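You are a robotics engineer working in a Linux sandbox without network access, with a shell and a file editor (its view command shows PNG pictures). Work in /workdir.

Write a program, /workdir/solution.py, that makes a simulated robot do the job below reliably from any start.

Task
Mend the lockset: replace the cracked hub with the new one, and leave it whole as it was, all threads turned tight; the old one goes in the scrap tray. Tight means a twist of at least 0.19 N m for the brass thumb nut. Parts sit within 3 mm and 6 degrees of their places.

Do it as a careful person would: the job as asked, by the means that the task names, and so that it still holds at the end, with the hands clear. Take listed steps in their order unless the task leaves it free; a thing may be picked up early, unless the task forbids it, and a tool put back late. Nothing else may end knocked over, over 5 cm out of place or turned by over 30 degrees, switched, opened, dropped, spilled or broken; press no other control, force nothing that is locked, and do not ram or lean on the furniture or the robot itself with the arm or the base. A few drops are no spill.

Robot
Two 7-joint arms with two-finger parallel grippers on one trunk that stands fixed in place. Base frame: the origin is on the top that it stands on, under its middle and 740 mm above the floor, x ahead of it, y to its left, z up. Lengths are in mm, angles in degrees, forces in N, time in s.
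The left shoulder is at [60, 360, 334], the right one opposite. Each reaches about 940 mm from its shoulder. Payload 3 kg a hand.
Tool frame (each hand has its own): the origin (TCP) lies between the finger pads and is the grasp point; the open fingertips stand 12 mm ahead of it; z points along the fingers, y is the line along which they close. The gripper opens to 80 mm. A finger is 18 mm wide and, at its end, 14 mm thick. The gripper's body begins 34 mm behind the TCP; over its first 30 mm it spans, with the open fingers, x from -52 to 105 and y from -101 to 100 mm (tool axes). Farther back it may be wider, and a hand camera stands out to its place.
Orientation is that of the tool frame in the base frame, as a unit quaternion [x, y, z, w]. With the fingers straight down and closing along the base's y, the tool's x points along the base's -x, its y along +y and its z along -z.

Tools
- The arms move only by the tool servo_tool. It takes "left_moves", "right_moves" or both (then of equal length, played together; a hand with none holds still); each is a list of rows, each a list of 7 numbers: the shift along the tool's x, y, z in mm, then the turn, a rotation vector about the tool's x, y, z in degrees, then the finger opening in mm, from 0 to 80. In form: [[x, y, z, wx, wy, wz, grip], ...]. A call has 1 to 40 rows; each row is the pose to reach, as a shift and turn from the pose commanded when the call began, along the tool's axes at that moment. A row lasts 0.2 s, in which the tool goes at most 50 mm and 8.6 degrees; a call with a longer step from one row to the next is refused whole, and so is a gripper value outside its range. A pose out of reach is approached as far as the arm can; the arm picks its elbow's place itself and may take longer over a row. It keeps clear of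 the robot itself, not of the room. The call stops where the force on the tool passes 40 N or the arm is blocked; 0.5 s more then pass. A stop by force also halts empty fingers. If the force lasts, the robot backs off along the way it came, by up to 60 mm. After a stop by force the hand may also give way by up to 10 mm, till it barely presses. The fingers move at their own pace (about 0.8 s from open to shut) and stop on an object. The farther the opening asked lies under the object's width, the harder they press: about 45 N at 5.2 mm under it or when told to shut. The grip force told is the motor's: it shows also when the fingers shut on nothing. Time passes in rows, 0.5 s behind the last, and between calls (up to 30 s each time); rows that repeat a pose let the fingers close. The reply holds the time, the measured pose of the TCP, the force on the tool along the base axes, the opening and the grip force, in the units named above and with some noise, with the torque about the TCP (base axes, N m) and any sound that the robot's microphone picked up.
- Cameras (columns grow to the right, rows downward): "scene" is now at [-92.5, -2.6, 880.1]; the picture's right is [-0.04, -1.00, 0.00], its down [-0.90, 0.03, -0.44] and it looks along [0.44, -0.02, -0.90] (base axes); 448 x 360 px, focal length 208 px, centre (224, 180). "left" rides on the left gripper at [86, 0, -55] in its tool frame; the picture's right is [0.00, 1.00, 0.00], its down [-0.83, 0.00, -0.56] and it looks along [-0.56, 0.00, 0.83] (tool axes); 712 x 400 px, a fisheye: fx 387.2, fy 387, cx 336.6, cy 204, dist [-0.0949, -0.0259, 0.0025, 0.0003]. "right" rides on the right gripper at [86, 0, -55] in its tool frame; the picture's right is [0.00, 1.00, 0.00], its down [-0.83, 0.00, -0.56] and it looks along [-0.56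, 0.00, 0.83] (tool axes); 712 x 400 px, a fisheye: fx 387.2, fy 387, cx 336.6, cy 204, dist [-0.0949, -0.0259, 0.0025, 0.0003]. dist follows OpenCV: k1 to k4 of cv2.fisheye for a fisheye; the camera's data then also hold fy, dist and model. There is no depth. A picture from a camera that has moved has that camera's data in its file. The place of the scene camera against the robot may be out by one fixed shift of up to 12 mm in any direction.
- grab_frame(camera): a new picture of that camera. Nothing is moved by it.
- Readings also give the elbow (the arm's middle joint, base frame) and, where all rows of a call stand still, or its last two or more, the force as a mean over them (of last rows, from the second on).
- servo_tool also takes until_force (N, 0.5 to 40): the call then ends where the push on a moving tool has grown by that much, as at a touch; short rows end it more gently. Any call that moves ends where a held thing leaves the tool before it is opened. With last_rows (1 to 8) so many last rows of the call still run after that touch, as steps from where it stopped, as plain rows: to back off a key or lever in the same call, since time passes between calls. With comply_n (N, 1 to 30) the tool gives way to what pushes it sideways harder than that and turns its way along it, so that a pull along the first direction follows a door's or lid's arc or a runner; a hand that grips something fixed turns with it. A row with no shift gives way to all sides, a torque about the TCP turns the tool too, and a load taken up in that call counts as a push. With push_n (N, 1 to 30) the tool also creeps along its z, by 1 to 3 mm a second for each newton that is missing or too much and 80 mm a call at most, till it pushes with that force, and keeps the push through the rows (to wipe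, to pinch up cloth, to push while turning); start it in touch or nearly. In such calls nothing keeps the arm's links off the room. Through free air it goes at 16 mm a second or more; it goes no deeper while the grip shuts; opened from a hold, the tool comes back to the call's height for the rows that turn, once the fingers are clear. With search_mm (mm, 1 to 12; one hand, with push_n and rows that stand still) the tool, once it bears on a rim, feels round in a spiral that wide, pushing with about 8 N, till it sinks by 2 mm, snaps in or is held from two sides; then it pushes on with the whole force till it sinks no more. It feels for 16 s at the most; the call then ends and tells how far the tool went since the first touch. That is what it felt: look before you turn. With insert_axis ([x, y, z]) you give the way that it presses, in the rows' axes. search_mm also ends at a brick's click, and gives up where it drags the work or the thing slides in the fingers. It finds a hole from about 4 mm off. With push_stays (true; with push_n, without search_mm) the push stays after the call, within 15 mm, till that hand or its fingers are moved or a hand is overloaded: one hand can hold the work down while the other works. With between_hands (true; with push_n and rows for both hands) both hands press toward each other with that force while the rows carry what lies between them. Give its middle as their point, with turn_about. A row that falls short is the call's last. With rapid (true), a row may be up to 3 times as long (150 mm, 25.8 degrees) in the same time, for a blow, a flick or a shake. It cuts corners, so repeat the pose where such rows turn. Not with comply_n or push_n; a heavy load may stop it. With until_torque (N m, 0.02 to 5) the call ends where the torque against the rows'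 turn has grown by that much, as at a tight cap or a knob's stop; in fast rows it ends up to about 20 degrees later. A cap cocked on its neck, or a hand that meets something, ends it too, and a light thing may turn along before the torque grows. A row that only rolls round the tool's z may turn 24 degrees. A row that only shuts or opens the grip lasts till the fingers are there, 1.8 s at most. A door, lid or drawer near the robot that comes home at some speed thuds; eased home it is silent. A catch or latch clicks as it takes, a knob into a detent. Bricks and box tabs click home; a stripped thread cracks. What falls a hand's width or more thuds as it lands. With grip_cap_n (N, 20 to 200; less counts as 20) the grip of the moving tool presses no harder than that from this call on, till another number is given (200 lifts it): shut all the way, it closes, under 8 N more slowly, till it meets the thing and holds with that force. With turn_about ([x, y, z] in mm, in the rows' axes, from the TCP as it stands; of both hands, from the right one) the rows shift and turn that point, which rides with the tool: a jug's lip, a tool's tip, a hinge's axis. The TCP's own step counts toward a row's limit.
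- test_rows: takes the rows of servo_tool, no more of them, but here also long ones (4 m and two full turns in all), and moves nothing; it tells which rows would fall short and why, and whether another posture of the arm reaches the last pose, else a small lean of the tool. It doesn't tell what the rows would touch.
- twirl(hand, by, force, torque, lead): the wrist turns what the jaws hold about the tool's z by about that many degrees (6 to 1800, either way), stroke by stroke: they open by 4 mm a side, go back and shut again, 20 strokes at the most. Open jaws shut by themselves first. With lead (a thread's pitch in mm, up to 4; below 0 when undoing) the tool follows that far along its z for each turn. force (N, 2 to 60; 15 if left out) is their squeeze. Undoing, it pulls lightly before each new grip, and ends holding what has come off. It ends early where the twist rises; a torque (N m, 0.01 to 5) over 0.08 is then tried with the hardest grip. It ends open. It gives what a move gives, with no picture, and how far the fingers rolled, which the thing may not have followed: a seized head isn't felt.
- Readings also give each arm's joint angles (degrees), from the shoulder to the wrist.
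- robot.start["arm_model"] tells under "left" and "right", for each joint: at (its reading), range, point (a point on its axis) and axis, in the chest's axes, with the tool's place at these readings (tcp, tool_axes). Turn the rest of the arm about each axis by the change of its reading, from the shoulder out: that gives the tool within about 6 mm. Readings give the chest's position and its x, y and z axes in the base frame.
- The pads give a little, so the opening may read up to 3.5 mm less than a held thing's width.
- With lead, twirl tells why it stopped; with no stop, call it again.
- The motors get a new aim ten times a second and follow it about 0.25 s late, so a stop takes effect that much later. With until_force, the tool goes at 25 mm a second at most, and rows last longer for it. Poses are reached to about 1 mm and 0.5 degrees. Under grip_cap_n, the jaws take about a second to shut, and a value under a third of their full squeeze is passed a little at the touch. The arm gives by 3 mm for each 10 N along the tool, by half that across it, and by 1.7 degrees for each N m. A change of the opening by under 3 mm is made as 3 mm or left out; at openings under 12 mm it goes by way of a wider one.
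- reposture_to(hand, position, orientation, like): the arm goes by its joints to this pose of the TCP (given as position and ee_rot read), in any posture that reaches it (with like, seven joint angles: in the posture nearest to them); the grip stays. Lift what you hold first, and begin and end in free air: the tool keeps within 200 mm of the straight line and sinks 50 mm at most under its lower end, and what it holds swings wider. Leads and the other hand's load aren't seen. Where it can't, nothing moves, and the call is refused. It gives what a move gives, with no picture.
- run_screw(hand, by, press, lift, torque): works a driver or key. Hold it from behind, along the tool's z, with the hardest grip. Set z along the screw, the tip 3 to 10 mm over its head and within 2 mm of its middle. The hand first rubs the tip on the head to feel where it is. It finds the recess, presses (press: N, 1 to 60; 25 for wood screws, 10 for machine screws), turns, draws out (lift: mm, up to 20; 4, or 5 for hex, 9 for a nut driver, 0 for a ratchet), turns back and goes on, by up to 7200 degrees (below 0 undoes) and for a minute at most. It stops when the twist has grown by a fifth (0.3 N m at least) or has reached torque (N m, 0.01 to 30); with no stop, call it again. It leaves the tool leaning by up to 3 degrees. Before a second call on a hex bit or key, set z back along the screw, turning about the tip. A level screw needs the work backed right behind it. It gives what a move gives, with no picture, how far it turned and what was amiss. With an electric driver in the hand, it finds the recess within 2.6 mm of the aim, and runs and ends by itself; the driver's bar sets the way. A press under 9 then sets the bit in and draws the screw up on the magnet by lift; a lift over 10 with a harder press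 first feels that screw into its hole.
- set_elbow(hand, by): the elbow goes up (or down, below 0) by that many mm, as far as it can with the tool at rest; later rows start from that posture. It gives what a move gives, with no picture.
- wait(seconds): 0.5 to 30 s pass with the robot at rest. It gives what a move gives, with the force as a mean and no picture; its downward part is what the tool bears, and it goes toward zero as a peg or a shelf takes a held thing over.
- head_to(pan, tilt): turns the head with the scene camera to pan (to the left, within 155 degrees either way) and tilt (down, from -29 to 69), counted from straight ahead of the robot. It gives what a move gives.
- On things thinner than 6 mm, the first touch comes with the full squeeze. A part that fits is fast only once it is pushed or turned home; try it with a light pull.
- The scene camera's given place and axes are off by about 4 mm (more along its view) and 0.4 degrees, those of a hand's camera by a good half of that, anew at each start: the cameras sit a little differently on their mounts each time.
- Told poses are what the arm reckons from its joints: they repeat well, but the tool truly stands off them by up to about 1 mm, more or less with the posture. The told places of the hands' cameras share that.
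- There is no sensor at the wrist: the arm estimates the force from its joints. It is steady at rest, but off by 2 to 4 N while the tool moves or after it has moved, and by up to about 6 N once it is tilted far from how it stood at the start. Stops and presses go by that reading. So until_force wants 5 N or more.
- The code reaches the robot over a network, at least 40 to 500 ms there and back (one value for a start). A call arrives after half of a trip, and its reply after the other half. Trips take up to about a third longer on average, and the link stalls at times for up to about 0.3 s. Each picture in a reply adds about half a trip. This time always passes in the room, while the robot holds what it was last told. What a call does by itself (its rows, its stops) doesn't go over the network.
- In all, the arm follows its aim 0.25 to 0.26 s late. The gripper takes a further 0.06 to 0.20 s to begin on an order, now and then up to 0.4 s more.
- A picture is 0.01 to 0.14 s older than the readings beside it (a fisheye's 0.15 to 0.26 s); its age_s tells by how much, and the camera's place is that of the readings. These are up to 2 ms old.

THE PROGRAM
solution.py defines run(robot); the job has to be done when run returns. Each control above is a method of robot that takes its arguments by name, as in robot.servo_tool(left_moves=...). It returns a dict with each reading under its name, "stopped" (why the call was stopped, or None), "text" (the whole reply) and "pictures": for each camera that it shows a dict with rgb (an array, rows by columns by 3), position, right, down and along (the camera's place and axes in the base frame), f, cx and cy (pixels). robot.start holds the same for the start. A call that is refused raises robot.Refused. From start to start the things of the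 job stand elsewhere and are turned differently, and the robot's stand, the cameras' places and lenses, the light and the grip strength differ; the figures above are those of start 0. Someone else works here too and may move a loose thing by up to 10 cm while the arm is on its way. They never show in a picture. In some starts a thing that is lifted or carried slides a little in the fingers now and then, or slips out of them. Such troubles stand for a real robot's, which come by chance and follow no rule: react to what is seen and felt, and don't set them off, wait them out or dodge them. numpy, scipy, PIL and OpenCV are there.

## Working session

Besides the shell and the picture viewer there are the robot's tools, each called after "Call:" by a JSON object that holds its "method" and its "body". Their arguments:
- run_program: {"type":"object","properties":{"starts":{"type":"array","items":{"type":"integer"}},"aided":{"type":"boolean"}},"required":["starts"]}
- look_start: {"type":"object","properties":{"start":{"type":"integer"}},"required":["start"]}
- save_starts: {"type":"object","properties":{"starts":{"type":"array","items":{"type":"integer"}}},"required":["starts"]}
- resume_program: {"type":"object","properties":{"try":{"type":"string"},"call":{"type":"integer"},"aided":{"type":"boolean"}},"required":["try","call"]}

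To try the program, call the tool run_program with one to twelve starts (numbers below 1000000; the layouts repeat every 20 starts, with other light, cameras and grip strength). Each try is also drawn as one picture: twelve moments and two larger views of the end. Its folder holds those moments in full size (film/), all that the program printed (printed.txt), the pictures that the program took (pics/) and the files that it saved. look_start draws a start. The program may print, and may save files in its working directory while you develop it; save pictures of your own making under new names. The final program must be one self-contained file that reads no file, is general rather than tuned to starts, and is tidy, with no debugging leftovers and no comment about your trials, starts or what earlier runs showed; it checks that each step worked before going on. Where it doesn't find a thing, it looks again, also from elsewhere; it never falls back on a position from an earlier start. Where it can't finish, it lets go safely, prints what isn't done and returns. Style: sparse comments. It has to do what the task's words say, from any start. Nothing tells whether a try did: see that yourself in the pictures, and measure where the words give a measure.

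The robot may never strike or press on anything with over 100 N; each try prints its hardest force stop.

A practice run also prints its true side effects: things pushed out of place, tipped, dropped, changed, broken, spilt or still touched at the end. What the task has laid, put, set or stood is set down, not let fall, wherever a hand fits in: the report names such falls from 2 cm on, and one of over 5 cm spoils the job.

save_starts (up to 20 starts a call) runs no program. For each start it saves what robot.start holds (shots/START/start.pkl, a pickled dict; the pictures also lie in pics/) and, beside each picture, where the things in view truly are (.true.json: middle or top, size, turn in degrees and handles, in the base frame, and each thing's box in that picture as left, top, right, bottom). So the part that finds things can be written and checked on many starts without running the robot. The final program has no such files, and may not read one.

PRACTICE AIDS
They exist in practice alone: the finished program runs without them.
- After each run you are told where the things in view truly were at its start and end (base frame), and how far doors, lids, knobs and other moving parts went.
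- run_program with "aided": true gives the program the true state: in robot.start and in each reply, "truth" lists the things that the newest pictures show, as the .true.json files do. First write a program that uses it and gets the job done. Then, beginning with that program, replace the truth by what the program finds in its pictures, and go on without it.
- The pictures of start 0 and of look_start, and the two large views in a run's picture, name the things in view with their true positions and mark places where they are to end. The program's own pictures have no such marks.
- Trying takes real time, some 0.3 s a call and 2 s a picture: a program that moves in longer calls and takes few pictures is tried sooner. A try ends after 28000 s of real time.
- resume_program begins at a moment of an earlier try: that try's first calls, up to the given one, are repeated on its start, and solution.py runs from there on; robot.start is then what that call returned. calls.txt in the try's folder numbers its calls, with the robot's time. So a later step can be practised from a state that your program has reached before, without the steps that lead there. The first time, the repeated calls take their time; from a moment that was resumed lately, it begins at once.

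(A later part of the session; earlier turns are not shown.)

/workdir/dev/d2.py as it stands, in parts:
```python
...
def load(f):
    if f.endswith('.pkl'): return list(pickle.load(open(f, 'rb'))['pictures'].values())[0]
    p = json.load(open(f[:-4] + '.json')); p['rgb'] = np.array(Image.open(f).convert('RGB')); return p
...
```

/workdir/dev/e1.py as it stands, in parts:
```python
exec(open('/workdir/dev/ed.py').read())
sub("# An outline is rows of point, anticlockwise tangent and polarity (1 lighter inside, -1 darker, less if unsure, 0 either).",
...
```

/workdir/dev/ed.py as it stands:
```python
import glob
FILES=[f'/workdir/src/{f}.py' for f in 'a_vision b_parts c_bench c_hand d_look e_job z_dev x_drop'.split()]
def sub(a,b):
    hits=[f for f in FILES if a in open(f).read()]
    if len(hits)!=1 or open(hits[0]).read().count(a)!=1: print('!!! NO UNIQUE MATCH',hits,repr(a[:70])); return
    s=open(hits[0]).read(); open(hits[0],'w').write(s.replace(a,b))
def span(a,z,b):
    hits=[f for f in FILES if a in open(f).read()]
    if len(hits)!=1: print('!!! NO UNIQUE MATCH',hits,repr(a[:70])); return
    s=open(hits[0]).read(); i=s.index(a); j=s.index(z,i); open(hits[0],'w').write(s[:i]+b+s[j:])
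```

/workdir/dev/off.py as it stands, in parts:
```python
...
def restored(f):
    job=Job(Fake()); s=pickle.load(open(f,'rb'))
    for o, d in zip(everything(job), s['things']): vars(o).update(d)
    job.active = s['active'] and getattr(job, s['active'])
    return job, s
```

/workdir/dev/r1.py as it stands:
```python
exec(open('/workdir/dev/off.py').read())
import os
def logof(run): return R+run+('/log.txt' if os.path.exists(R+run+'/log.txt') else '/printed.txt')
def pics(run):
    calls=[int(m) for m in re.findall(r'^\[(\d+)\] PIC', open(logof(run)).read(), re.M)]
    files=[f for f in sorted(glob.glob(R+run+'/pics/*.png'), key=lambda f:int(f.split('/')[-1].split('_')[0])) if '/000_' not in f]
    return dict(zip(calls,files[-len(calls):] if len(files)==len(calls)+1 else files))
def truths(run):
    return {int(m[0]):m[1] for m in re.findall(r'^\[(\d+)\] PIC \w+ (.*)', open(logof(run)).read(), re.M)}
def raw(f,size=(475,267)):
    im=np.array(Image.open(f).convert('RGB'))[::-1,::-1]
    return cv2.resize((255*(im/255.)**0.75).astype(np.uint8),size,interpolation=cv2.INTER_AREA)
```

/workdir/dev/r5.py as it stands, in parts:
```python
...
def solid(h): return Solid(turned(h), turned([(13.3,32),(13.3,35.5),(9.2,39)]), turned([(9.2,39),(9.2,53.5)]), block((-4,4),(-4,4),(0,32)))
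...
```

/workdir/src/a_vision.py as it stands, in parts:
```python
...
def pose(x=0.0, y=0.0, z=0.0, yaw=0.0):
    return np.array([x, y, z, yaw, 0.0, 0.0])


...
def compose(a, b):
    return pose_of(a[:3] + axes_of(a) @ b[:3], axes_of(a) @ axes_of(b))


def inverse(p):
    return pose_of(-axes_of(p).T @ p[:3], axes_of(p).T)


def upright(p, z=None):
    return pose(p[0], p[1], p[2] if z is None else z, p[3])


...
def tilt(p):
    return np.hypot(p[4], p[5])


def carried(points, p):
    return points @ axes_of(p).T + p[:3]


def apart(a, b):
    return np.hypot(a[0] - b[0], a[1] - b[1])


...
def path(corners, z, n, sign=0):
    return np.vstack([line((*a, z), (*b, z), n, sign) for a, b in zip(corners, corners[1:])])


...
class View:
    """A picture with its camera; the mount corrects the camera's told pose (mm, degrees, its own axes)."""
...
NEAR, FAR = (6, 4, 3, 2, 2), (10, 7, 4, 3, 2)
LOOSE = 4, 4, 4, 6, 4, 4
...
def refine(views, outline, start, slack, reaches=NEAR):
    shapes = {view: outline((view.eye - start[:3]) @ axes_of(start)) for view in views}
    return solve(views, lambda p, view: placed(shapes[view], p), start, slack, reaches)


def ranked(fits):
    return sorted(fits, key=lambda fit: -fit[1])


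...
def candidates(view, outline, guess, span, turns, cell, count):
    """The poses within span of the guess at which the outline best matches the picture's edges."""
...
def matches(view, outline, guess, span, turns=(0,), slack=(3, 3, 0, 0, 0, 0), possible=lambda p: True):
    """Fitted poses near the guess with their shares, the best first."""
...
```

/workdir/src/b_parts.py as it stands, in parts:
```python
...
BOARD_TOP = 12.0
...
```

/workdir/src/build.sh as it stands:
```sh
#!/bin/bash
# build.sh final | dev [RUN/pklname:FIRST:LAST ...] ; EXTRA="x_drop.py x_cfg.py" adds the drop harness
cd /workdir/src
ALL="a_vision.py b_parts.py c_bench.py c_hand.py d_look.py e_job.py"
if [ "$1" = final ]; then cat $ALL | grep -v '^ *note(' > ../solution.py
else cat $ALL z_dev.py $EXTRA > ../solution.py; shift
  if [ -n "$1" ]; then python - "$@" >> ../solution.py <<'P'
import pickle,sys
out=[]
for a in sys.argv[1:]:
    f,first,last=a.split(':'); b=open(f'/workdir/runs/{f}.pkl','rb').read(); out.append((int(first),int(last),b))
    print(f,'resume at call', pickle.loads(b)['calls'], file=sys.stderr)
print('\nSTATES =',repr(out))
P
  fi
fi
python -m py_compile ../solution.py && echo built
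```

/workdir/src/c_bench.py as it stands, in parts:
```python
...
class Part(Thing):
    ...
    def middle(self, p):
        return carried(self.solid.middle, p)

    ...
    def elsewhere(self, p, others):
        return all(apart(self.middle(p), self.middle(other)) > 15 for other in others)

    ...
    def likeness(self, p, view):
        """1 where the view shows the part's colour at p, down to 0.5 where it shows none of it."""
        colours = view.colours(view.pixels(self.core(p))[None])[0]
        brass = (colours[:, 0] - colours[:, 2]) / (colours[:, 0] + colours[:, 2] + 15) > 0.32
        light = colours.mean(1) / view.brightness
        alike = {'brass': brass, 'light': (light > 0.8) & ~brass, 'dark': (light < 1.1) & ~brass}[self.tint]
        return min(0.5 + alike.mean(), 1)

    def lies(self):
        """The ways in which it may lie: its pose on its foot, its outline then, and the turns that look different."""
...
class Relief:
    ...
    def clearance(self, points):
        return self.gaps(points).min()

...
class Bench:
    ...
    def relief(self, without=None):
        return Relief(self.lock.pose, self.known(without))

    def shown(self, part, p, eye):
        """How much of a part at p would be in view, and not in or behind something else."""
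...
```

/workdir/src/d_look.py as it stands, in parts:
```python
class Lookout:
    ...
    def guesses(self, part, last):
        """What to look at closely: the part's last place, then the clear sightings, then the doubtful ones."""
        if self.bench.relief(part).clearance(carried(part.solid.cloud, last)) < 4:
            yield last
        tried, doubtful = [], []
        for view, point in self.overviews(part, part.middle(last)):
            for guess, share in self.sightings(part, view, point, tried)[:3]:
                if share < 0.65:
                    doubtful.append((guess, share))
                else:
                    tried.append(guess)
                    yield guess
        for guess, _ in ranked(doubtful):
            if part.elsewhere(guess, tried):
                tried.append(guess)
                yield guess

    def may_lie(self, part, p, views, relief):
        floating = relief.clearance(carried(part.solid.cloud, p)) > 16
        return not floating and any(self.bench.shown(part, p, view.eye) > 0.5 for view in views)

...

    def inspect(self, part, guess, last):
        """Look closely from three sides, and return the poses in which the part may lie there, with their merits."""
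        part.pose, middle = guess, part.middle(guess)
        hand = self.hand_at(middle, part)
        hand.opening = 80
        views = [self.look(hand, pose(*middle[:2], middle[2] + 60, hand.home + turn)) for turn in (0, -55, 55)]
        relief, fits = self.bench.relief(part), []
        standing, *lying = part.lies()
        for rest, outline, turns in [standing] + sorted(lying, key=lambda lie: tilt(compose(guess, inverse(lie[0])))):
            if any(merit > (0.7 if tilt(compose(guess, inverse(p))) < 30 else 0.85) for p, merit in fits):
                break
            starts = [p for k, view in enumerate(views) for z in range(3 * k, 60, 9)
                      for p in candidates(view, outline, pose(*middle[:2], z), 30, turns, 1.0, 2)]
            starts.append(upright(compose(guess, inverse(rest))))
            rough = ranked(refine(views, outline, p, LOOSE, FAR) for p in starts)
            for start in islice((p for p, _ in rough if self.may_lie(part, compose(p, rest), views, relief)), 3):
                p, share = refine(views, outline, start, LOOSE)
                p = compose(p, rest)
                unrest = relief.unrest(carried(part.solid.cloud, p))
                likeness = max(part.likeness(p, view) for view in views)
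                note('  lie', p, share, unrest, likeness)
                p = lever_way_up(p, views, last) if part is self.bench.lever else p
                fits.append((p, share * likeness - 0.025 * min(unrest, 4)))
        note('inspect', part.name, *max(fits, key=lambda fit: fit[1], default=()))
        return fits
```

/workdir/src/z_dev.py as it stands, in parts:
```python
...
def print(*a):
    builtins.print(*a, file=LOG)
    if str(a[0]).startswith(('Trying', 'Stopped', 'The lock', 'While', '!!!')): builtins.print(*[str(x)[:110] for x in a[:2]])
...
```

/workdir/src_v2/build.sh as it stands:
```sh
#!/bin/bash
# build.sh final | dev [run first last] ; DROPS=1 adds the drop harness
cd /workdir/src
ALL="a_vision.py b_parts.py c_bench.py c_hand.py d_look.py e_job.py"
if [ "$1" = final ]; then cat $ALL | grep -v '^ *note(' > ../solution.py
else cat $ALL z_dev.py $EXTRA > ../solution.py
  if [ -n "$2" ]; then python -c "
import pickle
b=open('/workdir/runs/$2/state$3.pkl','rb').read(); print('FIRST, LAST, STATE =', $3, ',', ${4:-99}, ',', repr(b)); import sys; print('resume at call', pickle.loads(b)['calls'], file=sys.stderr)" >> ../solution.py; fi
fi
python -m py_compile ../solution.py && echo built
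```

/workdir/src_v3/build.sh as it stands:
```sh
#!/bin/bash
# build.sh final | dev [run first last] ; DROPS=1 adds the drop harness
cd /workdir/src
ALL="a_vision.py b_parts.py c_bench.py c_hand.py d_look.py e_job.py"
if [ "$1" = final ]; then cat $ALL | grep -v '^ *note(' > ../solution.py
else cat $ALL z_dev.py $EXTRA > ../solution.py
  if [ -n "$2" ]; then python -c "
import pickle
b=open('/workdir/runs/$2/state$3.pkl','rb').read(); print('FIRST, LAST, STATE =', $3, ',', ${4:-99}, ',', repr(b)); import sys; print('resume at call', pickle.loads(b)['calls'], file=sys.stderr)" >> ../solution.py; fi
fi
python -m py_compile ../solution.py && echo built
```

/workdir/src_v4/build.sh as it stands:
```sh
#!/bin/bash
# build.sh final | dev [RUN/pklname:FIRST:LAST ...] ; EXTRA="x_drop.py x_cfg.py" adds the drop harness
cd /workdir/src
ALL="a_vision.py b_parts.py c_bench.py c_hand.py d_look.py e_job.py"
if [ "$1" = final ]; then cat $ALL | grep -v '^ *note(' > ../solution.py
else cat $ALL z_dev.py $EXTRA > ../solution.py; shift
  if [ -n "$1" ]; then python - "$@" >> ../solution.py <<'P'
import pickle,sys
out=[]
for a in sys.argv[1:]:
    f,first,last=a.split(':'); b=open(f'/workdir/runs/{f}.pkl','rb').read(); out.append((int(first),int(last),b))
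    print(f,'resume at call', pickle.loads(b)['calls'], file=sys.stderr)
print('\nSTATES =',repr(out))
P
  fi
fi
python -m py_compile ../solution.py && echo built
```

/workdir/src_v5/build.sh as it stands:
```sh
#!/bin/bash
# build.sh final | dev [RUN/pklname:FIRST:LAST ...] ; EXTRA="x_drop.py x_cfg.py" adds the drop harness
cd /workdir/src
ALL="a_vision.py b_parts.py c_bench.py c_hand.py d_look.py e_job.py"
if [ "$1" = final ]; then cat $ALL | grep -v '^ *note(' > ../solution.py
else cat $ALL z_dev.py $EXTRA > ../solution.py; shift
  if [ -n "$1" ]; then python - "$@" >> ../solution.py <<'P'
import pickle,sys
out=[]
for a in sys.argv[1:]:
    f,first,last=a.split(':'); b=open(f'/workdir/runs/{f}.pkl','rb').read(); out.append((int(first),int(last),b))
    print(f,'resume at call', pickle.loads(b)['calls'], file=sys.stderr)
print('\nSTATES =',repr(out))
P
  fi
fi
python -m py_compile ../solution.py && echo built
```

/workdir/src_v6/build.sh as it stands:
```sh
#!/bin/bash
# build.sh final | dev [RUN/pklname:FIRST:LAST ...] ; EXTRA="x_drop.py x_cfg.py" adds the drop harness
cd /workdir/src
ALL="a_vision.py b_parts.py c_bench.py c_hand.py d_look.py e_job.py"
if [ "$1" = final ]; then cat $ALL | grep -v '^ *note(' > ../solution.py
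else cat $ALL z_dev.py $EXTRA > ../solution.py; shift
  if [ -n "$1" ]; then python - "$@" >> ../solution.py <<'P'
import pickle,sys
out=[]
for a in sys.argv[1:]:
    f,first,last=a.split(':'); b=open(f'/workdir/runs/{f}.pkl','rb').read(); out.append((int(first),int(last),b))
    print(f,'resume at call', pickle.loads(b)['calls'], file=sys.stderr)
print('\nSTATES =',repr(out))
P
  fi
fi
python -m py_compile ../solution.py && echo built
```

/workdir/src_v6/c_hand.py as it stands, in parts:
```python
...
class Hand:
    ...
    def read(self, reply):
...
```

```bash
cd /workdir; grep -v "servo\|PIC\|TEST\|took" runs/035_start46/log.txt | grep -v "sighting.* 0\.[45][0-9]*$" | cut -c1-140 | head -60; grep -n "spindle\|insert\|hold knob\|hub \[" runs/036_start48/log.txt | cut -c1-150 | tail -12
```

```text
=== STEP 8 scrap [] after call 172
  * sighting cracked hub [417.16 117.7   16.66 -91.35  -0.71 -29.99] 0.65
  *   lie [390.25 141.11  26.18  -1.11 -12.26  -4.59] 0.3 0 1
  *   lie [416.31 105.89  30.52  90.55  -0.14  -0.67] 0.27 0 1
  *   lie [376.06 116.15  23.62 177.75  -1.05   3.76] 0.27 0 1
  *   lie [379.52 147.3   11.25  -9.57  33.76  -2.57] 0.29 9.18 1
  *   lie [421.02 104.67   8.61 -91.58  -2.12 -27.88] 0.28 9.8 1
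  *   lie [399.03 122.22  19.89  96.56   6.48  28.39] 0.29 15.01 0.93
  *   lie [383.54 155.54  17.44   0.87  64.5    7.76] 0.31 1.37 1
  *   lie [405.27 143.56  34.11   0.68  59.87   3.85] 0.3 5.01 0.97
  *   lie [384.97 157.68  19.33  -2.17  58.58   4.55] 0.31 0 1
  *   lie [388.56 148.33  31.09   2.89  89.78   0.99] 0.28 0 1
  *   lie [404.09 151.34  29.94   0.6   83.08   6.3 ] 0.32 10.43 0.91
  *   lie [420.35 110.82  31.16 -85.36   5.88 -87.68] 0.31 0 1
  *   lie [384.89 158.98  32.73   2.87 124.99   1.19] 0.34 10.89 1
  *   lie [384.86 159.03  32.67   2.5  125.05   1.18] 0.35 10.99 1
  *   lie [386.02 147.67  38.05   2.14 123.56   0.54] 0.32 4.9 1
  *   lie [386.45 148.88  39.91 -22.71 158.03 -25.58] 0.32 10.81 1
  *   lie [392.77 136.89  45.11 -12.26 138.15 -13.78] 0.28 3.8 1
  *   lie [ 391.9   128.62   39.31 -175.08 -146.19   -1.49] 0.29 7.52 1
  *   lie [ 385.21  147.42   40.89   41.82   74.53 -161.11] 0.3 8.94 1
  *   lie [ 408.13  103.44   66.1  -177.95 -124.93  127.08] 0.27 0 1
  *   lie [380.55 142.82  47.63   4.12 -10.72 174.  ] 0.25 1.27 1
  * inspect cracked hub [420.35 110.82  31.16 -85.36   5.88 -87.68] 0.31
  * sighting cracked hub [387.85 156.71  39.07   0.48 120.     1.  ] 0.62
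  * sighting cracked hub [420.44  67.96  53.32 -95.93  -9.3  -89.52] 0.71
  * sighting cracked hub [341.73 133.54  33.32  92.72  -4.27  89.9 ] 0.67
  * sighting cracked hub [344.78  97.41  53.32  90.39  -0.62  90.  ] 0.62
  * sighting cracked hub [410.54  10.72  24.   170.27  -0.     0.  ] 0.61
  *   lie [405.94  52.61  13.65  90.23  -0.48  10.5 ] 0.35 3.33 1
  *   lie [412.89  92.47  14.89 -80.9    0.78  -3.93] 0.29 0.49 1
  *   lie [410.06  81.9   26.35 -79.23  -4.59   5.75] 0.27 0 1
  *   lie [414.07  52.69  19.34 -89.31   0.67 -90.93] 0.32 4.71 1.0
  *   lie [414.06  52.69  19.32 -89.26   0.71 -90.93] 0.32 4.72 1.0
  *   lie [411.04  53.03  16.22 -89.92   1.92 -72.8 ] 0.26 17.77 1.0
  *   lie [402.43  52.66  18.69  90.62   0.38  65.21] 0.33 14.83 1
  *   lie [424.71  79.89  30.25 -89.88   0.99 -45.73] 0.31 0 1
  *   lie [410.39  51.44  16.88 -82.65   0.67 -60.28] 0.29 16.67 1
  *   lie [ 419.98  101.1    45.82  -93.5     2.1  -126.42] 0.34 0 1
  *   lie [ 418.02  100.56   55.92  -82.63   20.48 -123.32] 0.26 8.26 1
  *   lie [ 420.8    84.08   44.78  -89.06    1.63 -123.92] 0.3 0 1
  *   lie [420.68  87.34  24.42 -89.97   0.9  -36.01] 0.29 0 1
  *   lie [402.31  68.16  30.26  86.3    1.1   27.67] 0.25 0 1
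  *   lie [424.32  97.87  22.61 -83.96  -0.67 -34.01] 0.28 0 1
  *   lie [390.68 109.49  64.81  -0.37 143.57   7.82] 0.26 0 1
  *   lie [401.66  61.78  59.06  75.73  22.44 148.53] 0.24 0 1
  *   lie [406.74  98.25  54.79  76.66  28.2  147.06] 0.23 0 1
  *   lie [402.43  85.4   41.64  87.08 174.83 -18.03] 0.28 11.58 1
  *   lie [406.77  99.17  61.79  21.99 125.75 118.75] 0.3 0 1
  *   lie [ 417.18   97.1    52.17  129.26 -168.77  -54.96] 0.25 1.39 1
  * inspect cracked hub [ 419.98  101.1    45.82  -93.5     2.1  -126.42] 0.34
  *   lie [382.61 111.65  43.74 -94.8    2.25  -0.96] 0.23 9.67 1
  *   lie [370.81 155.12  18.95 179.8    6.14  -1.06] 0.26 0 0.71
  *   lie [ 391.08  139.96   28.57 -177.65    2.54    2.95] 0.25 0 1
  *   lie [387.62 148.49  31.5    2.21  90.44   1.08] 0.33 0 1
  *   lie [355.96 142.4   31.43 178.3  -84.71   0.81] 0.27 15.88 0.71
  *   lie [342.12 136.51  31.31  97.05  -4.4   92.35] 0.26 0 1
  *   lie [388.45 155.12  37.29   1.14 117.09   0.65] 0.38 2.42 1.0
  *   lie [369.25 142.58  40.37  -6.26 118.37   0.43] 0.32 18.31 1
  *   lie [385.95 140.22  50.93  -3.33 119.08   0.62] 0.28 3.55 1
14:[418] PIC left hub [376, 137, 35] 92 0; cover [376, 169, 48] -90 0; rose [376, 137, 49] -90 0; knob [475, 470, 57] -122 0; nut [340, 230, 50] -85 0
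15:  * measure hub [375.63 138.02  16.     0.42   0.     0.  ] [0.01 1.57 0.   0.23 0.   0.  ] 0.89
17:[420] PIC left hub [376, 137, 35] 92 0; cover [376, 169, 48] -90 0; rose [376, 137, 49] -90 0; knob [475, 470, 57] -122 0; nut [340, 230, 50] -85 0
27:[429] PIC left hub [376, 137, 35] 92 0; cover [376, 169, 48] -90 0; rose [376, 137, 49] -90 0; knob [310, 15, 109] -138 0; nut [340, 230, 50] -85 0
29:[431] PIC left hub [376, 137, 35] 92 0; cover [376, 169, 48] -90 0; rose [376, 137, 49] -90 0; knob [309, 17, 108] -38 0; nut [340, 230, 50] -85 0;
30:  * spindle [  0.16  -0.   -68.3    6.     0.     0.  ]
32:[433] PIC left hub [376, 137, 35] 92 0; cover [376, 169, 48] -90 0; rose [376, 137, 49] -90 0; knob [376, 138, 116] -93 0; nut [340, 230, 50] -85 0
33:  * hold knob [0.79 1.1  0.   0.   0.   0.  ] 0.72 [ 0.7   1.22 -0.32  0.   -0.    0.44] 0.82 4.31
38:  * insert knob [ 0.52  0.09 -0.2  -0.16 -0.    0.  ]
39:  * insert knob [ 0.52  0.09 -0.2  -0.16 -0.    0.  ]
40:  * insert knob [ 0.52  0.09 -0.2  -0.16 -0.    0.  ]
44:[441] PIC left hub [376, 137, 35] 91 0; cover [376, 169, 48] -90 0; rose [376, 137, 49] -90 0; knob [376, 137, 64] -94 0; nut [340, 230, 50] -85 0;
```

```bash
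cd /workdir; grep -v "servo\|TEST\|took\|  lie" runs/035_start46/log.txt | awk '/PIC/ {print substr($0,1,14); next} /sighting/ {gsub(/[\[\]]/," "); if ($6<-30 && $6>-90) print "   near", $0; next} {print}' | cut -c1-130 | head -90
```

```text
=== STEP 8 scrap [] after call 172
[174] PIC righ
   near   * sighting cracked hub  359.66 -31.92  39.07  -1.28 119.97  -2.68  0.41
[176] PIC righ
[178] PIC righ
[180] PIC righ
[182] PIC righ
  * inspect cracked hub [420.35 110.82  31.16 -85.36   5.88 -87.68] 0.31
[184] PIC righ
[186] PIC righ
   near   * sighting cracked hub  388.49 -39.24  21.32   2.87  89.89   4.51  0.55
   near   * sighting cracked hub  399.55 -77.12  12.    63.51  -0.     0.    0.44
   near   * sighting cracked hub   385.44  -75.89   39.07 -122.96  -65.29 -100.68  0.42
   near   * sighting cracked hub  353.97 -31.84  39.07  16.35 115.15  33.78  0.4
[188] PIC righ
[190] PIC righ
[192] PIC righ
  * inspect cracked hub [ 419.98  101.1    45.82  -93.5     2.1  -126.42] 0.34
[194] PIC righ
[196] PIC righ
[198] PIC righ
  * inspect cracked hub [ 387.68  144.19   31.35 -179.29  -62.78   -0.2 ] 0.37
[200] PIC righ
[202] PIC righ
[204] PIC righ
   near   * sighting cracked hub   359.16  -76.27   50.16  169.23 -175.85   33.46  0.42
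[206] PIC righ
[208] PIC righ
[210] PIC righ
  * inspect cracked hub [ 387.96  106.91   24.55 -173.18  -70.86   -1.96] 0.33
[212] PIC righ
[214] PIC righ
[216] PIC righ
  * inspect cracked hub [388.03 149.03  32.11   0.71  92.54   0.21] 0.32
[218] PIC righ
[220] PIC righ
[222] PIC righ
  * inspect cracked hub [419.48 111.4   29.49 -93.3    1.58 -88.73] 0.34
[224] PIC righ
[226] PIC righ
[228] PIC righ
[230] PIC righ
  * inspect cracked hub [402.33 167.42  25.18 -92.42  -0.95 -97.84] 0.28
[232] PIC righ
[234] PIC righ
[236] PIC righ
  * inspect cracked hub [ 387.91  109.62   30.41 -179.12  -86.19   -0.21] 0.33
[238] PIC righ
[240] PIC righ
[242] PIC righ
  * inspect cracked hub [393.05 140.71  47.25  -6.6  105.65   0.68] 0.37
[244] PIC righ
[246] PIC righ
[248] PIC righ
  * inspect cracked hub [423.42  87.44  22.52 -89.58   0.42  -2.58] 0.27
[250] PIC righ
[252] PIC righ
[254] PIC righ
  * inspect cracked hub [ 389.28   -2.49   31.53 -174.5   -68.13   -1.49] 0.38
[256] PIC righ
[258] PIC righ
[260] PIC righ
  * inspect cracked hub [ 353.63   14.47   66.66  -90.31    0.26 -122.81] 0.27
[263] PIC righ
[265] PIC righ
[267] PIC righ
  * inspect cracked hub [400.12 144.08  37.6    1.84 113.45   1.25] 0.44
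[269] PIC righ
[271] PIC righ
[273] PIC righ
  * inspect cracked hub [367.28 143.45  37.78   5.54 112.4    1.27] 0.39
[275] PIC righ
[277] PIC righ
[279] PIC righ
  * inspect cracked hub [ 381.84  143.01   34.24 -179.06  -56.51   -0.42] 0.31
[282] PIC righ
[285] PIC righ
[289] PIC righ
  * inspect cracked hub [550.64 161.13  19.8   90.33  -0.01  59.99] 0.32
[292] PIC righ
[294] PIC righ
[296] PIC righ
  * inspect cracked hub [ 381.3   142.94   33.64 -179.44  -61.29   -0.6 ] 0.32
Stopped: the cracked hub is not to be seen. Not done: scrap the cracked hub, fit the new hub, fit the lever, fit the cover, put a 
[299] 990s r repos  {'position': [480.0, -503.99999999999994, 335.0], 'orientation': [-0.2588190451025207, 0.9659258262890682, 0.0
```

```bash
cd /workdir; cat > dev/t46.py <<'E'
exec(open('/workdir/dev/f1.py').read())
job,s=restored(R+'031_start46/inspect186.pkl'); b=job.bench; part=b.old_hub
note=lambda *a:None
rel=b.relief(part)
for run,cs in (('031_start46',(174,176,180,184,186)),('035_start46',(174,176,184,186,204))):
  P=pics(run)
  for c in cs:
    view=View(load(P[c]), job.right.mount)
    for rest,outline,turns in part.lies():
        if abs(tilt(rest)-90)<1:
            r=candidates(view,outline,pose(393,-29,12),190,turns,1.92,400)
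            r2=[p for p in r if job.may_lie(part,compose(p,rest),[view],rel)]
            k=[i for i,p in enumerate(r) if apart(p,(387,-58))<6]; k2=[i for i,p in enumerate(r2) if apart(p,(387,-58))<6]
            out=[]
            for i in k[:1]:
                for slack,reach in (((4,4,0,6,0,0),NEAR),((4,4,0,6,0,0),(3,2,2))):
                    p,sh=refine([view],outline,r[i],slack,reach); out.append((r[i][:4].round().tolist(),p[:4].round().tolist(),round(float(sh),2)))
            print(run,c,P[c][-14:],k[:2],k2[:2],out)
E
python dev/t46.py
```

```text
031_start46 174 /209_right.png [9] [9] [([387.0, -58.0, 12.0, 354.0], [387.0, -58.0, 12.0, 350.0], 0.46), ([387.0, -58.0, 12.0, 354.0], [387.0, -58.0, 12.0, 351.0], 0.46)]
031_start46 176 /211_right.png [6] [3] [([389.0, -60.0, 12.0, 354.0], [387.0, -59.0, 12.0, 353.0], 0.67), ([389.0, -60.0, 12.0, 354.0], [390.0, -59.0, 12.0, 352.0], 0.52)]
031_start46 180 /216_right.png [9] [8] [([387.0, -56.0, 12.0, 354.0], [388.0, -54.0, 12.0, 350.0], 0.47), ([387.0, -56.0, 12.0, 354.0], [388.0, -57.0, 12.0, 350.0], 0.53)]
031_start46 184 /221_right.png [78] [70] [([389.0, -56.0, 12.0, 234.0], [389.0, -55.0, 12.0, 234.0], 0.23), ([389.0, -56.0, 12.0, 234.0], [389.0, -55.0, 12.0, 234.0], 0.23)]
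031_start46 186 /223_right.png [8] [8] [([387.0, -58.0, 12.0, 354.0], [385.0, -57.0, 12.0, 357.0], 0.47), ([387.0, -58.0, 12.0, 354.0], [385.0, -57.0, 12.0, 357.0], 0.48)]
035_start46 174 /210_right.png [13] [12] [([387.0, -58.0, 12.0, 354.0], [387.0, -57.0, 12.0, 350.0], 0.46), ([387.0, -58.0, 12.0, 354.0], [387.0, -57.0, 12.0, 350.0], 0.45)]
035_start46 176 /213_right.png [14] [8] [([389.0, -60.0, 12.0, 354.0], [388.0, -60.0, 12.0, 353.0], 0.5), ([389.0, -60.0, 12.0, 354.0], [389.0, -60.0, 12.0, 352.0], 0.56)]
035_start46 184 /222_right.png [160] [146] [([389.0, -60.0, 12.0, 354.0], [387.0, -60.0, 12.0, 352.0], 0.52), ([389.0, -60.0, 12.0, 354.0], [387.0, -60.0, 12.0, 352.0], 0.53)]
035_start46 186 /224_right.png [19] [14] [([387.0, -58.0, 12.0, 0.0], [389.0, -58.0, 12.0, 3.0], 0.56), ([387.0, -58.0, 12.0, 0.0], [389.0, -58.0, 12.0, 3.0], 0.54)]
035_start46 204 /245_right.png [6] [4] [([387.0, -58.0, 12.0, 354.0], [386.0, -58.0, 12.0, 357.0], 0.46), ([387.0, -58.0, 12.0, 354.0], [386.0, -58.0, 12.0, 358.0], 0.45)]
```

```bash
cd /workdir; cat > dev/st.py <<'E'
exec(open('/workdir/dev/f1.py').read())
rows=[]
for run in sorted(os.listdir(R)):
    if not os.path.exists(R+run+'/log.txt') or run[:3] not in ('030','031','035','029','028','027','026'): continue
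    st=sorted(glob.glob(R+run+'/state*.pkl')+glob.glob(R+run+'/inspect*.pkl'))
    st=[f for f in st if 'state0' not in f]
    if not st: continue
    job,s=restored(st[-1]); b=job.bench; truth=''
    for l in open(R+run+'/log.txt'):
        if ' PIC ' in l: truth=l
        m=re.match(r'\s+\* sighting (.*?) \[(.*?)\] (\S+)',l)
        if m:
            part=[p for p in b.parts if p.name==m[1]][0]; p=np.array(m[2].split(),float); mid=part.middle(p)
            T=[np.array(t.split(','),float) for t in re.findall(m[1].split()[-1]+r' \[(.*?)\]',truth)]
            ok=any(apart(t,mid)<18 for t in T)
            x,y,_=carried(mid,inverse(b.lock.pose))
            rows.append((m[1],ok,abs(x)<62 and abs(y)<92,float(m[3])))
for name in sorted({r[0] for r in rows}):
    for lock in (False,True):
        for ok in (True,False):
            v=sorted((r[3] for r in rows if r[:3]==(name,ok,lock)),reverse=True)
            if v: print(name,'lock' if lock else 'board','TRUE' if ok else 'false',len(v),v[:16])
E
python dev/st.py
```

```text
cover board TRUE 8 [0.96, 0.77, 0.75, 0.69, 0.66, 0.6, 0.41, 0.4]
cover board false 10 [0.52, 0.51, 0.5, 0.47, 0.45, 0.43, 0.41, 0.41, 0.41, 0.4]
cover lock false 129 [0.73, 0.69, 0.68, 0.66, 0.65, 0.65, 0.63, 0.63, 0.63, 0.63, 0.61, 0.61, 0.61, 0.6, 0.6, 0.6]
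cracked hub board TRUE 3 [0.59, 0.55, 0.42]
cracked hub board false 50 [0.63, 0.61, 0.56, 0.56, 0.51, 0.49, 0.49, 0.49, 0.49, 0.48, 0.48, 0.47, 0.47, 0.47, 0.47, 0.47]
cracked hub lock false 193 [0.74, 0.74, 0.72, 0.71, 0.7, 0.69, 0.67, 0.66, 0.65, 0.62, 0.62, 0.62, 0.61, 0.61, 0.61, 0.61]
knob board TRUE 4 [1.0, 0.82, 0.68, 0.63]
knob board false 4 [0.63, 0.61, 0.53, 0.43]
knob lock false 1 [0.48]
lever board TRUE 2 [0.99, 0.98]
lever board false 24 [0.82, 0.81, 0.68, 0.67, 0.65, 0.64, 0.64, 0.61, 0.57, 0.54, 0.53, 0.53, 0.53, 0.51, 0.5, 0.5]
lever lock TRUE 7 [0.97, 0.92, 0.67, 0.62, 0.62, 0.62, 0.48]
lever lock false 29 [0.73, 0.72, 0.7, 0.64, 0.64, 0.63, 0.59, 0.56, 0.55, 0.55, 0.54, 0.54, 0.52, 0.52, 0.51, 0.51]
new hub board TRUE 20 [0.97, 0.94, 0.93, 0.93, 0.93, 0.92, 0.92, 0.9, 0.9, 0.89, 0.89, 0.89, 0.88, 0.84, 0.83, 0.74]
new hub board false 28 [0.56, 0.53, 0.52, 0.51, 0.49, 0.49, 0.49, 0.47, 0.47, 0.47, 0.46, 0.46, 0.46, 0.45, 0.44, 0.44]
new hub lock TRUE 42 [0.59, 0.57, 0.53, 0.53, 0.53, 0.52, 0.51, 0.5, 0.5, 0.5, 0.49, 0.48, 0.47, 0.46, 0.46, 0.46]
new hub lock false 94 [0.73, 0.72, 0.7, 0.7, 0.7, 0.68, 0.68, 0.67, 0.67, 0.67, 0.64, 0.61, 0.59, 0.57, 0.57, 0.56]
nut board TRUE 4 [0.96, 0.93, 0.77, 0.45]
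nut board false 6 [0.54, 0.54, 0.49, 0.48, 0.45, 0.44]
nut lock TRUE 5 [0.93, 0.77, 0.71, 0.61, 0.56]
nut lock false 14 [0.72, 0.62, 0.61, 0.55, 0.54, 0.53, 0.52, 0.51, 0.5, 0.47, 0.47, 0.45, 0.42, 0.42]
rose board TRUE 11 [0.97, 0.96, 0.95, 0.91, 0.87, 0.81, 0.79, 0.79, 0.71, 0.44, 0.4]
rose board false 14 [0.8, 0.57, 0.56, 0.54, 0.54, 0.52, 0.49, 0.45, 0.44, 0.44, 0.43, 0.41, 0.41, 0.4]
rose lock false 26 [0.69, 0.67, 0.64, 0.61, 0.57, 0.53, 0.53, 0.51, 0.5, 0.5, 0.47, 0.46, 0.45, 0.45, 0.44, 0.43]
```

```bash
cd /workdir; cat > /tmp/e3.py <<'E'
exec(open('/workdir/dev/ed.py').read())
span("    def may_lie(","    def inspect(",'''    def may_lie(self, part, p, views, relief, sunk=np.inf):
        borne = -sunk < relief.clearance(carried(part.solid.cloud, p)) < 16
        return borne and any(self.bench.shown(part, p, view.eye) > 0.5 for view in views)

    def sightings(self, part, view, point, wrong):
        """Where a view from afar may show the part, the likeliest first; on the lock, many edges match by chance."""
        bench, fits, kept = self.bench, [], []
        relief, slack = bench.relief(part), LOOSE if part is bench.cover else (4, 4, 0, 6, 0, 0)
        on_lock = [(upright(bench.lock.pose, z), 90, np.inf, 0.9) for z in (24, 44)]
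        for centre, span, sunk, trust in (pose(*point[:2], BOARD_TOP), 190, 6, 1), *on_lock:
            for rest, outline, turns in part.lies():
                found = matches(view, outline, centre, span, turns, slack,
                                lambda p: self.may_lie(part, compose(p, rest), [view], relief, sunk))
                fits += [(compose(p, rest), trust * share * part.likeness(compose(p, rest), view)) for p, share in found]
        for p, share in ranked(fits):
            new = part.elsewhere(p, wrong + [other for other, _ in kept])
            if share > 0.4 and new and self.may_lie(part, p, [view], relief):
                note('sighting', part.name, p, share)
                kept.append((p, share))
        return kept

''')
E
python /tmp/e3.py; cat > dev/t46.py <<'E'
exec(open('/workdir/dev/f1.py').read())
job,s=restored(R+'031_start46/inspect186.pkl'); b=job.bench; part=b.old_hub
note=lambda *a:None
for run,cs in (('031_start46',(174,176,178,180,184,186)),('035_start46',(174,176,184,186,204))):
  P=pics(run)
  for c in cs:
    view=View(load(P[c]), job.right.mount); t=time.time()
    r=job.sightings(part,view,pose(393,-29,12),[])
    print(c,round(time.time()-t,1),[('*' if apart(part.middle(p),(387,-58))<15 else '')+'%d,%d,%d %.2f'%(*part.middle(p),x) for p,x in r[:6]])
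E
python dev/t46.py
```

```text
174 5.1 ['402,107,33 0.52', '474,115,30 0.50', '409,47,43 0.50', '383,19,33 0.49', '398,2,61 0.49', '*387,-57,21 0.46']
176 4.3 ['*387,-59,21 0.67', '540,136,31 0.52', '325,115,43 0.48', '405,-4,42 0.47', '388,-11,63 0.47', '401,106,45 0.47']
178 4.4 ['*386,-59,33 0.45', '401,85,33 0.45', '409,57,43 0.44', '354,142,61 0.44', '415,73,45 0.42', '400,113,53 0.42']
180 5.2 ['*388,-59,29 0.58', '389,110,43 0.56', '374,65,41 0.55', '361,135,33 0.55', '401,56,61 0.53', '386,131,45 0.51']
184 4.3 ['399,93,33 0.52', '329,13,33 0.51', '433,5,31 0.47', '416,94,65 0.45', '410,116,45 0.44', '344,14,53 0.42']
186 4.9 ['389,128,33 0.66', '399,99,53 0.63', '410,76,63 0.59', '410,0,53 0.55', '359,120,41 0.54', '424,83,63 0.52']
174 4.3 ['402,86,33 0.50', '474,114,31 0.48', '388,123,41 0.48', '380,17,33 0.48', '411,12,43 0.47', '410,99,45 0.46']
176 4.2 ['399,108,45 0.54', '450,112,43 0.51', '388,-11,63 0.50', '*387,-59,21 0.50', '461,123,31 0.48', '319,98,63 0.47']
184 4.1 ['398,110,61 0.45', '*386,-59,33 0.43', '408,89,43 0.42', '551,16,30 0.42', '410,56,43 0.41', '360,85,45 0.40']
186 4.4 ['401,69,53 0.64', '360,134,33 0.60', '363,97,53 0.56', '*389,-58,21 0.56', '410,10,43 0.55', '410,31,43 0.53']
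204 4.2 ['390,128,33 0.66', '398,106,53 0.66', '416,97,43 0.62', '424,83,63 0.54', '411,0,53 0.54', '404,74,61 0.51']
```

```bash
cd /workdir; cat > /tmp/e3.py <<'E'
exec(open('/workdir/dev/ed.py').read())
span("    def sightings(","    def inspect(",'''    def sightings(self, part, view, point, wrong):
        """Where a view from afar may show the part: on the board, or on the lock, where many edges match by chance."""
        relief, slack = self.bench.relief(part), LOOSE if part is self.bench.cover else (4, 4, 0, 6, 0, 0)
        on_lock = [(upright(self.bench.lock.pose, z), 90, np.inf, 0.9) for z in (24, 44)]
        for centre, span, sunk, trust in (pose(*point[:2], BOARD_TOP), 190, 6, 1), *on_lock:
            fits, kept = [], []
            for rest, outline, turns in part.lies():
                found = matches(view, outline, centre, span, turns, slack,
                                lambda p: self.may_lie(part, compose(p, rest), [view], relief, sunk))
                fits += [(compose(p, rest), share * part.likeness(compose(p, rest), view)) for p, share in found]
            for p, share in ranked(fits):
                new = len(kept) < 2 and part.elsewhere(p, wrong + kept)
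                if share > 0.4 and new and self.may_lie(part, p, [view], relief):
                    note('sighting', part.name, p, trust * share)
                    kept.append(p)
                    yield p, trust * share

''')
sub('''            for guess, share in self.sightings(part, view, point, tried)[:3]:
                if share < 0.65:
                    doubtful.append((guess, share))
                else:
''','''            for guess, share in ranked(self.sightings(part, view, point, tried)):
                if share < 0.65:
                    doubtful.append((guess, share))
                elif part.elsewhere(guess, tried):
''')
E
python /tmp/e3.py; sed -i 's/r=job.sightings(part,view,pose(393,-29,12),\[\])/r=ranked(job.sightings(part,view,pose(393,-29,12),[]))/' dev/t46.py; python dev/t46.py; src/build.sh dev 031_start46/r:8:8
```

```text
174 5.3 ['402,107,33 0.52', '474,115,30 0.50', '409,47,43 0.50', '383,19,33 0.49', '398,2,61 0.49', '410,41,63 0.43']
176 4.4 ['*387,-59,21 0.67', '540,136,31 0.52', '325,115,43 0.48', '405,-4,42 0.47', '388,-11,63 0.47', '319,98,63 0.43']
178 4.4 ['*386,-59,33 0.45', '401,85,33 0.45', '409,57,43 0.44', '354,142,61 0.44', '400,113,53 0.42']
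180 5.0 ['*388,-59,29 0.58', '389,110,43 0.56', '374,65,41 0.55', '401,56,61 0.53', '400,75,62 0.50', '530,136,33 0.48']
184 4.1 ['399,93,33 0.52', '329,13,33 0.51', '433,5,31 0.47', '416,94,65 0.45', '410,116,45 0.44', '344,14,53 0.42']
186 4.4 ['389,128,33 0.66', '399,99,53 0.63', '410,76,63 0.59', '393,106,45 0.59', '*385,-57,21 0.47', '388,88,33 0.45']
174 3.9 ['402,86,33 0.50', '404,84,53 0.50', '474,114,31 0.48', '388,123,41 0.48', '380,17,33 0.48', '412,19,63 0.44']
176 3.8 ['399,108,45 0.54', '450,112,43 0.51', '388,-11,63 0.50', '*387,-59,21 0.50', '461,123,31 0.48', '319,98,63 0.47']
184 3.8 ['398,110,61 0.45', '402,115,45 0.44', '*386,-59,33 0.43', '408,89,43 0.42', '551,16,30 0.42', '401,72,53 0.39']
186 3.9 ['401,69,53 0.64', '360,134,33 0.60', '411,69,43 0.58', '363,97,53 0.56', '*389,-58,21 0.56', '395,-30,29 0.51']
204 3.9 ['390,128,33 0.66', '398,106,53 0.66', '396,99,45 0.65', '424,83,63 0.54', '482,110,30 0.48', '389,95,33 0.48']
built031_start46/r resume at call 172
```

Call:
{"method": "resume_program", "body": {"try": "031_start46", "call": 172, "aided": true}}

```text
start 46: the program ran to its end; ended at 2053 s after 429 calls; force stops 0; side effects: none; picture: runs/037_start46/film.png
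truly, at the start (base frame, mm): new hub middle [345.0, -61.0, 31.0], turned -99.0 degrees; lock cover middle [375.0, 70.0, 49.0], turned -90.0 degrees; knob rose middle [375.0, 38.0, 49.0], turned -90.0 degrees; porcelain door knob middle [375.0, 38.0, 64.0], turned -90.0 degrees; brass thumb nut middle [339.0, 131.0, 50.0], turned -90.0 degrees; brass thumb nut middle [411.0, 9.0, 50.0], turned -90.0 degrees; scrap tray top [455.0, -245.0, 16.0], turned -90.0 degrees; lock leaflet middle [658.0, 91.0, 133.0], turned -90.0 degrees; scrap tray middle [455.0, -245.0, 23.0], turned -90.0 degrees; lock case middle [375.0, 78.0, 34.0], turned -90.0 degrees; drop cloth middle [478.0, -490.0, 25.0], its own corners [[558.0, -587.0, 7.0], [511.0, -493.0, 1.0], [560.0, -412.0, 40.0], [396.0, -486.0, 3.0]], 16% lying open; lock work board middle [375.0, 70.0, 24.0], turned -90.0 degrees; filler spreader middle [881.0, -457.0, 169.0], turned 95.0 degrees; wax tin middle [940.0, 310.0, 175.0], turned 90.0 degrees
truly, at the end (base frame, mm): new hub middle [345.0, -61.0, 31.0], turned -99.0 degrees; latch lever middle [471.0, 69.0, 18.0], turned -90.0 degrees; lock cover middle [251.0, 70.0, 21.0], turned -90.0 degrees; knob rose middle [454.0, 219.0, 18.0], turned -91.0 degrees; porcelain door knob middle [476.0, 370.0, 57.0], turned -90.0 degrees; brass thumb nut middle [480.0, 141.0, 19.0], turned -74.0 degrees; brass thumb nut middle [479.0, -4.0, 19.0], turned -92.0 degrees; cracked hub middle [456.0, -244.0, 35.0], turned 90.0 degrees; scrap tray top [455.0, -245.0, 16.0], turned -90.0 degrees; drop cloth middle [478.0, -490.0, 25.0], its own corners [[558.0, -587.0, 7.0], [511.0, -493.0, 1.0], [560.0, -412.0, 40.0], [396.0, -486.0, 3.0]], 16% lying open; scrap tray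 middle [455.0, -245.0, 23.0], turned -90.0 degrees; small spray bottle trigger middle [890.0, 619.0, 340.0], turned to -0.0 degrees (shut 0.0, open 20.0); filler spreader middle [881.0, -457.0, 169.0], turned 95.0 degrees; small spray bottle middle [890.0, 650.0, 272.0], turned 90.0 degrees
truly, parts that move: small spray bottle trigger turns from 0 (shut) to 20 (open) degrees: -0 at the start, -0 to -0 on the way, -0 at the end
The lock is mended.
```

```bash
cd /workdir; grep -v "servo\|TEST\|took\|  lie\|sighting\|PIC" runs/037_start46/log.txt | cut -c1-130 | head -100; grep -n "PIC" runs/037_start46/log.txt | grep -o "^[0-9]*:\[[0-9]*\]\|rose \[[^]]*\]" | paste -sd' ' | sed 's/ \([0-9]*:\[\)/\n\1/g' | awk '{k=$2 $3 $4 $5; if (k!=last && k!="") print; if (k!="") last=k}'
```

```text
=== STEP 8 scrap [] after call 172
  * inspect cracked hub [387.3  161.29  21.27 -12.89  30.08  -2.46] 0.34
  * inspect cracked hub [385.6  126.49  42.22  89.24   4.78  86.28] 0.34
  * inspect cracked hub [390.21 -40.52  21.88   3.02  88.04 -17.15] 0.49
  * inspect cracked hub [385.65 142.69  33.74 179.24 -62.6   -0.17] 0.33
  * inspect cracked hub [391.57  -5.03  45.88   4.33 109.15   1.08] 0.37
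  * inspect cracked hub [390.   -40.7   21.79   3.44  88.52 -16.73] 0.45
  * inspect cracked hub [ 349.61   -2.73   32.71 -178.69  -57.53   -0.14] 0.33
  * inspect cracked hub [388.14 107.32  24.56 177.87 -67.31  -0.58] 0.34
  * inspect cracked hub [370.64 140.82  46.66   4.28 105.87   0.88] 0.44
  * inspect cracked hub [398.43  -2.13  33.33 179.34 -58.12  -0.69] 0.34
  * inspect cracked hub [406.08  88.8   71.37 108.66 -26.78 173.2 ] 0.33
  * inspect cracked hub [558.43 164.15  19.98  87.12  -4.27  24.35] 0.31
  * inspect cracked hub [ 420.39  102.82   46.11  -92.84    1.08 -122.18] 0.38
  * inspect cracked hub [405.35 122.36  17.15 -88.71  -7.     3.74] 0.35
  * inspect cracked hub [ 392.43  143.1    34.   -179.58  -61.05   -0.56] 0.45
  * inspect cracked hub [387.51 154.24  32.99  -0.41  90.36   0.37] 0.36
  * inspect cracked hub [352.35 136.51  48.95   1.61 125.15   1.66] 0.33
  * inspect cracked hub [550.35 159.88  19.99  90.07  -0.08  59.87] 0.34
  * inspect cracked hub [ 568.75  171.9    40.88  -63.71   32.38 -150.37] 0.32
  * inspect cracked hub [ 557.1     7.87   48.9   163.56 -107.02  141.83] 0.34
  * inspect cracked hub [ 427.7   370.21   32.85 -102.51   18.44  167.66] 0.32
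  * inspect cracked hub [195.47 110.16   6.53  89.86  -0.29   4.4 ] 0.21
  * fetch right [385.63 -58.97  33.   168.98   0.     0.  ] 38 54
  * down [278.84 213.93  33.01  89.89   0.     0.  ] astray
  * touch [ 0.66  1.37 -0.41  0.11 -0.08 -0.08]
[356] 1088s r repos  {'position': [480.0, -503.99999999999994, 335.0], 'orientation': [-0.2588190451025207, 0.9659258262890682, 0.
  * inspect cracked hub [298.25 209.73  22.42 -92.43   0.92 -94.29] 0.44
  * inspect cracked hub [298.23 209.53  22.38 -91.52  -0.92 -93.68] 0.49
  * inspect cracked hub [387.31 148.55  32.66   4.24  95.21   0.06] 0.32
  * inspect cracked hub [387.88 125.91  42.61  86.78  -1.18  91.97] 0.36
  * inspect cracked hub [387.78 148.56  32.16   1.07  91.     0.42] 0.38
  * inspect cracked hub [387.8  148.19  32.28   3.95  91.86   0.27] 0.33
  * inspect cracked hub [421.83  95.7   30.51 -89.2    1.14 -93.37] 0.35
  * inspect cracked hub [420.01 110.82  30.5  -89.46   3.2  -87.4 ] 0.37
  * inspect cracked hub [434.67 371.34  17.95 -89.31   4.51 -39.1 ] 0.36
  * inspect cracked hub [362.82 140.2   44.24   1.31 123.47   1.03] 0.39
  * inspect cracked hub [352.08  -8.36  32.84   1.01   0.49   3.24] 0.3
  * inspect cracked hub [387.42 143.54  37.55   6.14 104.7    0.91] 0.39
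  * inspect cracked hub [ 397.42   -1.72   34.09 -176.34  -53.45   -0.64] 0.33
  * inspect cracked hub [334.91 125.57  13.17 -90.75  -5.92  -4.79] 0.32
  * inspect cracked hub [367.62 143.84  37.31   1.24 112.28   0.76] 0.38
  * inspect cracked hub [360.89 126.64  50.89  -1.33  27.9   -1.03] 0.33
  * inspect cracked hub [ 389.21  104.58   22.98 -177.03  -63.99   -4.62] 0.37
  * inspect cracked hub [ 425.43   21.89   36.12  -89.81    0.63 -100.98] 0.3
  * inspect cracked hub [298.36 209.76  22.77 -92.21   0.1  -94.04] 0.46
  * inspect cracked hub [362.37  -4.01  32.09 177.93 -75.24  -0.29] 0.31
  * inspect cracked hub [429.38  81.16  38.16 -83.63  -2.73  -4.62] 0.29
  * inspect cracked hub [553.15 192.22  12.62  89.84   0.06  -2.21] 0.24
  * inspect cracked hub [285.29 209.63  21.99  93.19  -3.    88.95] 0.24
  * inspect cracked hub [ 420.03   19.44   51.81  -95.17    0.55 -114.39] 0.33
  * inspect cracked hub [557.05 -13.46  31.73  90.02   0.16  57.07] 0.3
  * inspect cracked hub [ 568.15   34.44   40.2   -59.99   37.75 -149.78] 0.25
  * inspect cracked hub [394.08  70.7   29.79  92.11  -1.93  82.95] 0.33
  * fetch right [270.08 209.81  27.53  -0.5   -0.2  -22.5 ] 18.5 34.5
  * down [284.02 213.21  43.57  -0.11   0.11  57.18] astray
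  * touch [ 0.48 -0.51  0.43 -0.28  0.2  -0.36]
[573] 2006s r repos  {'position': [480.0, -503.99999999999994, 335.0], 'orientation': [-0.2588190451025207, 0.9659258262890682, 0.
  * inspect cracked hub [282.44 210.53  12.37 -90.79  -0.19  -0.03] 0.75
  * tray [ 455.13 -244.6    16.    -90.      0.      0.  ]
  * measure cracked hub [282.76 210.28  12.   -90.58   0.     0.  ] [ 0.32 -0.24  0.    0.22  0.    0.  ] 0.85
  * touch [-0.13  0.14  0.2  -0.22  0.32 -0.  ]
  * measure cracked hub [ 455.08 -244.21   16.     -0.5     0.      0.  ] [ 0.08  0.05  0.   -0.17  0.    0.  ] 0.81
  * tray [ 455.13 -246.1    16.    -90.      0.      0.  ]
The lock is mended.
3:[174] rose [375, 199, 18]
1440:[514] rose [454, 219, 18]
```

```bash
cd /workdir; cp -r src src_v7; src/build.sh final; wc solution.py; grep -n "note(\|truth\|pickle\|open(\|print(" solution.py; awk 'length>120 {print FILENAME": "FNR": "length}' solution.py; python -m pyflakes solution.py 2>&1 | head; grep -n "#" solution.py | cut -c1-170; python - <<'E'
import ast,re
s=open('/workdir/solution.py').read(); t=ast.parse(s)
for n in ast.walk(t):
    if isinstance(n,(ast.FunctionDef,ast.ClassDef)) and len(re.findall(r'\b'+n.name+r'\b',s))<2: print('unused',n.name)
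E
```

```text
built
 1530  9041 73516 solution.py
1509:                print(f'Trying again: {trouble}.')
1517:                    print(f'While withdrawing: {trouble}.')
1527:        print('The lock is mended.')
1529:        print(f'Stopped: {trouble}. Not done: {", ".join(step[0] for step in steps)}.')
python3.13: No module named pyflakes
25:# A pose is x, y, z, the yaw, and the lean about x and y (mm, degrees).
83:# An outline is rows of point, anticlockwise tangent and polarity (1 lighter inside, -1 darker, less if unsure).
354:# The parts, each in its own frame with z = 0 at its foot; the lock's frame has z = 0 on the table.
373:# The lock's case with its works, and the cleats, the board and the leaflet round it.
507:# A pinch is a pose on a part whose y axis the fingers close along, the width there, and their play along its z.
586:        self.heights[:, :160] = 90  # the drop cloth
705:FLIP = np.array([-1.0, 1.0, -1.0])  # between the tool's axes and a pose's, whose z points up
712:# What faces the work: of a finger, and of the gripper's body, the two boxes on it, and the wrist.
1196:    # Picking up
1311:    # Setting down
1376:    # The steps
1419:        # The hub goes in turned a little, so that its arm clears the latch.
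1422:        # A part that looks slid is gripped afresh; if it then looks slid again, it is tried as it was gripped.
1457:    # When something has gone wrong
unused run
```

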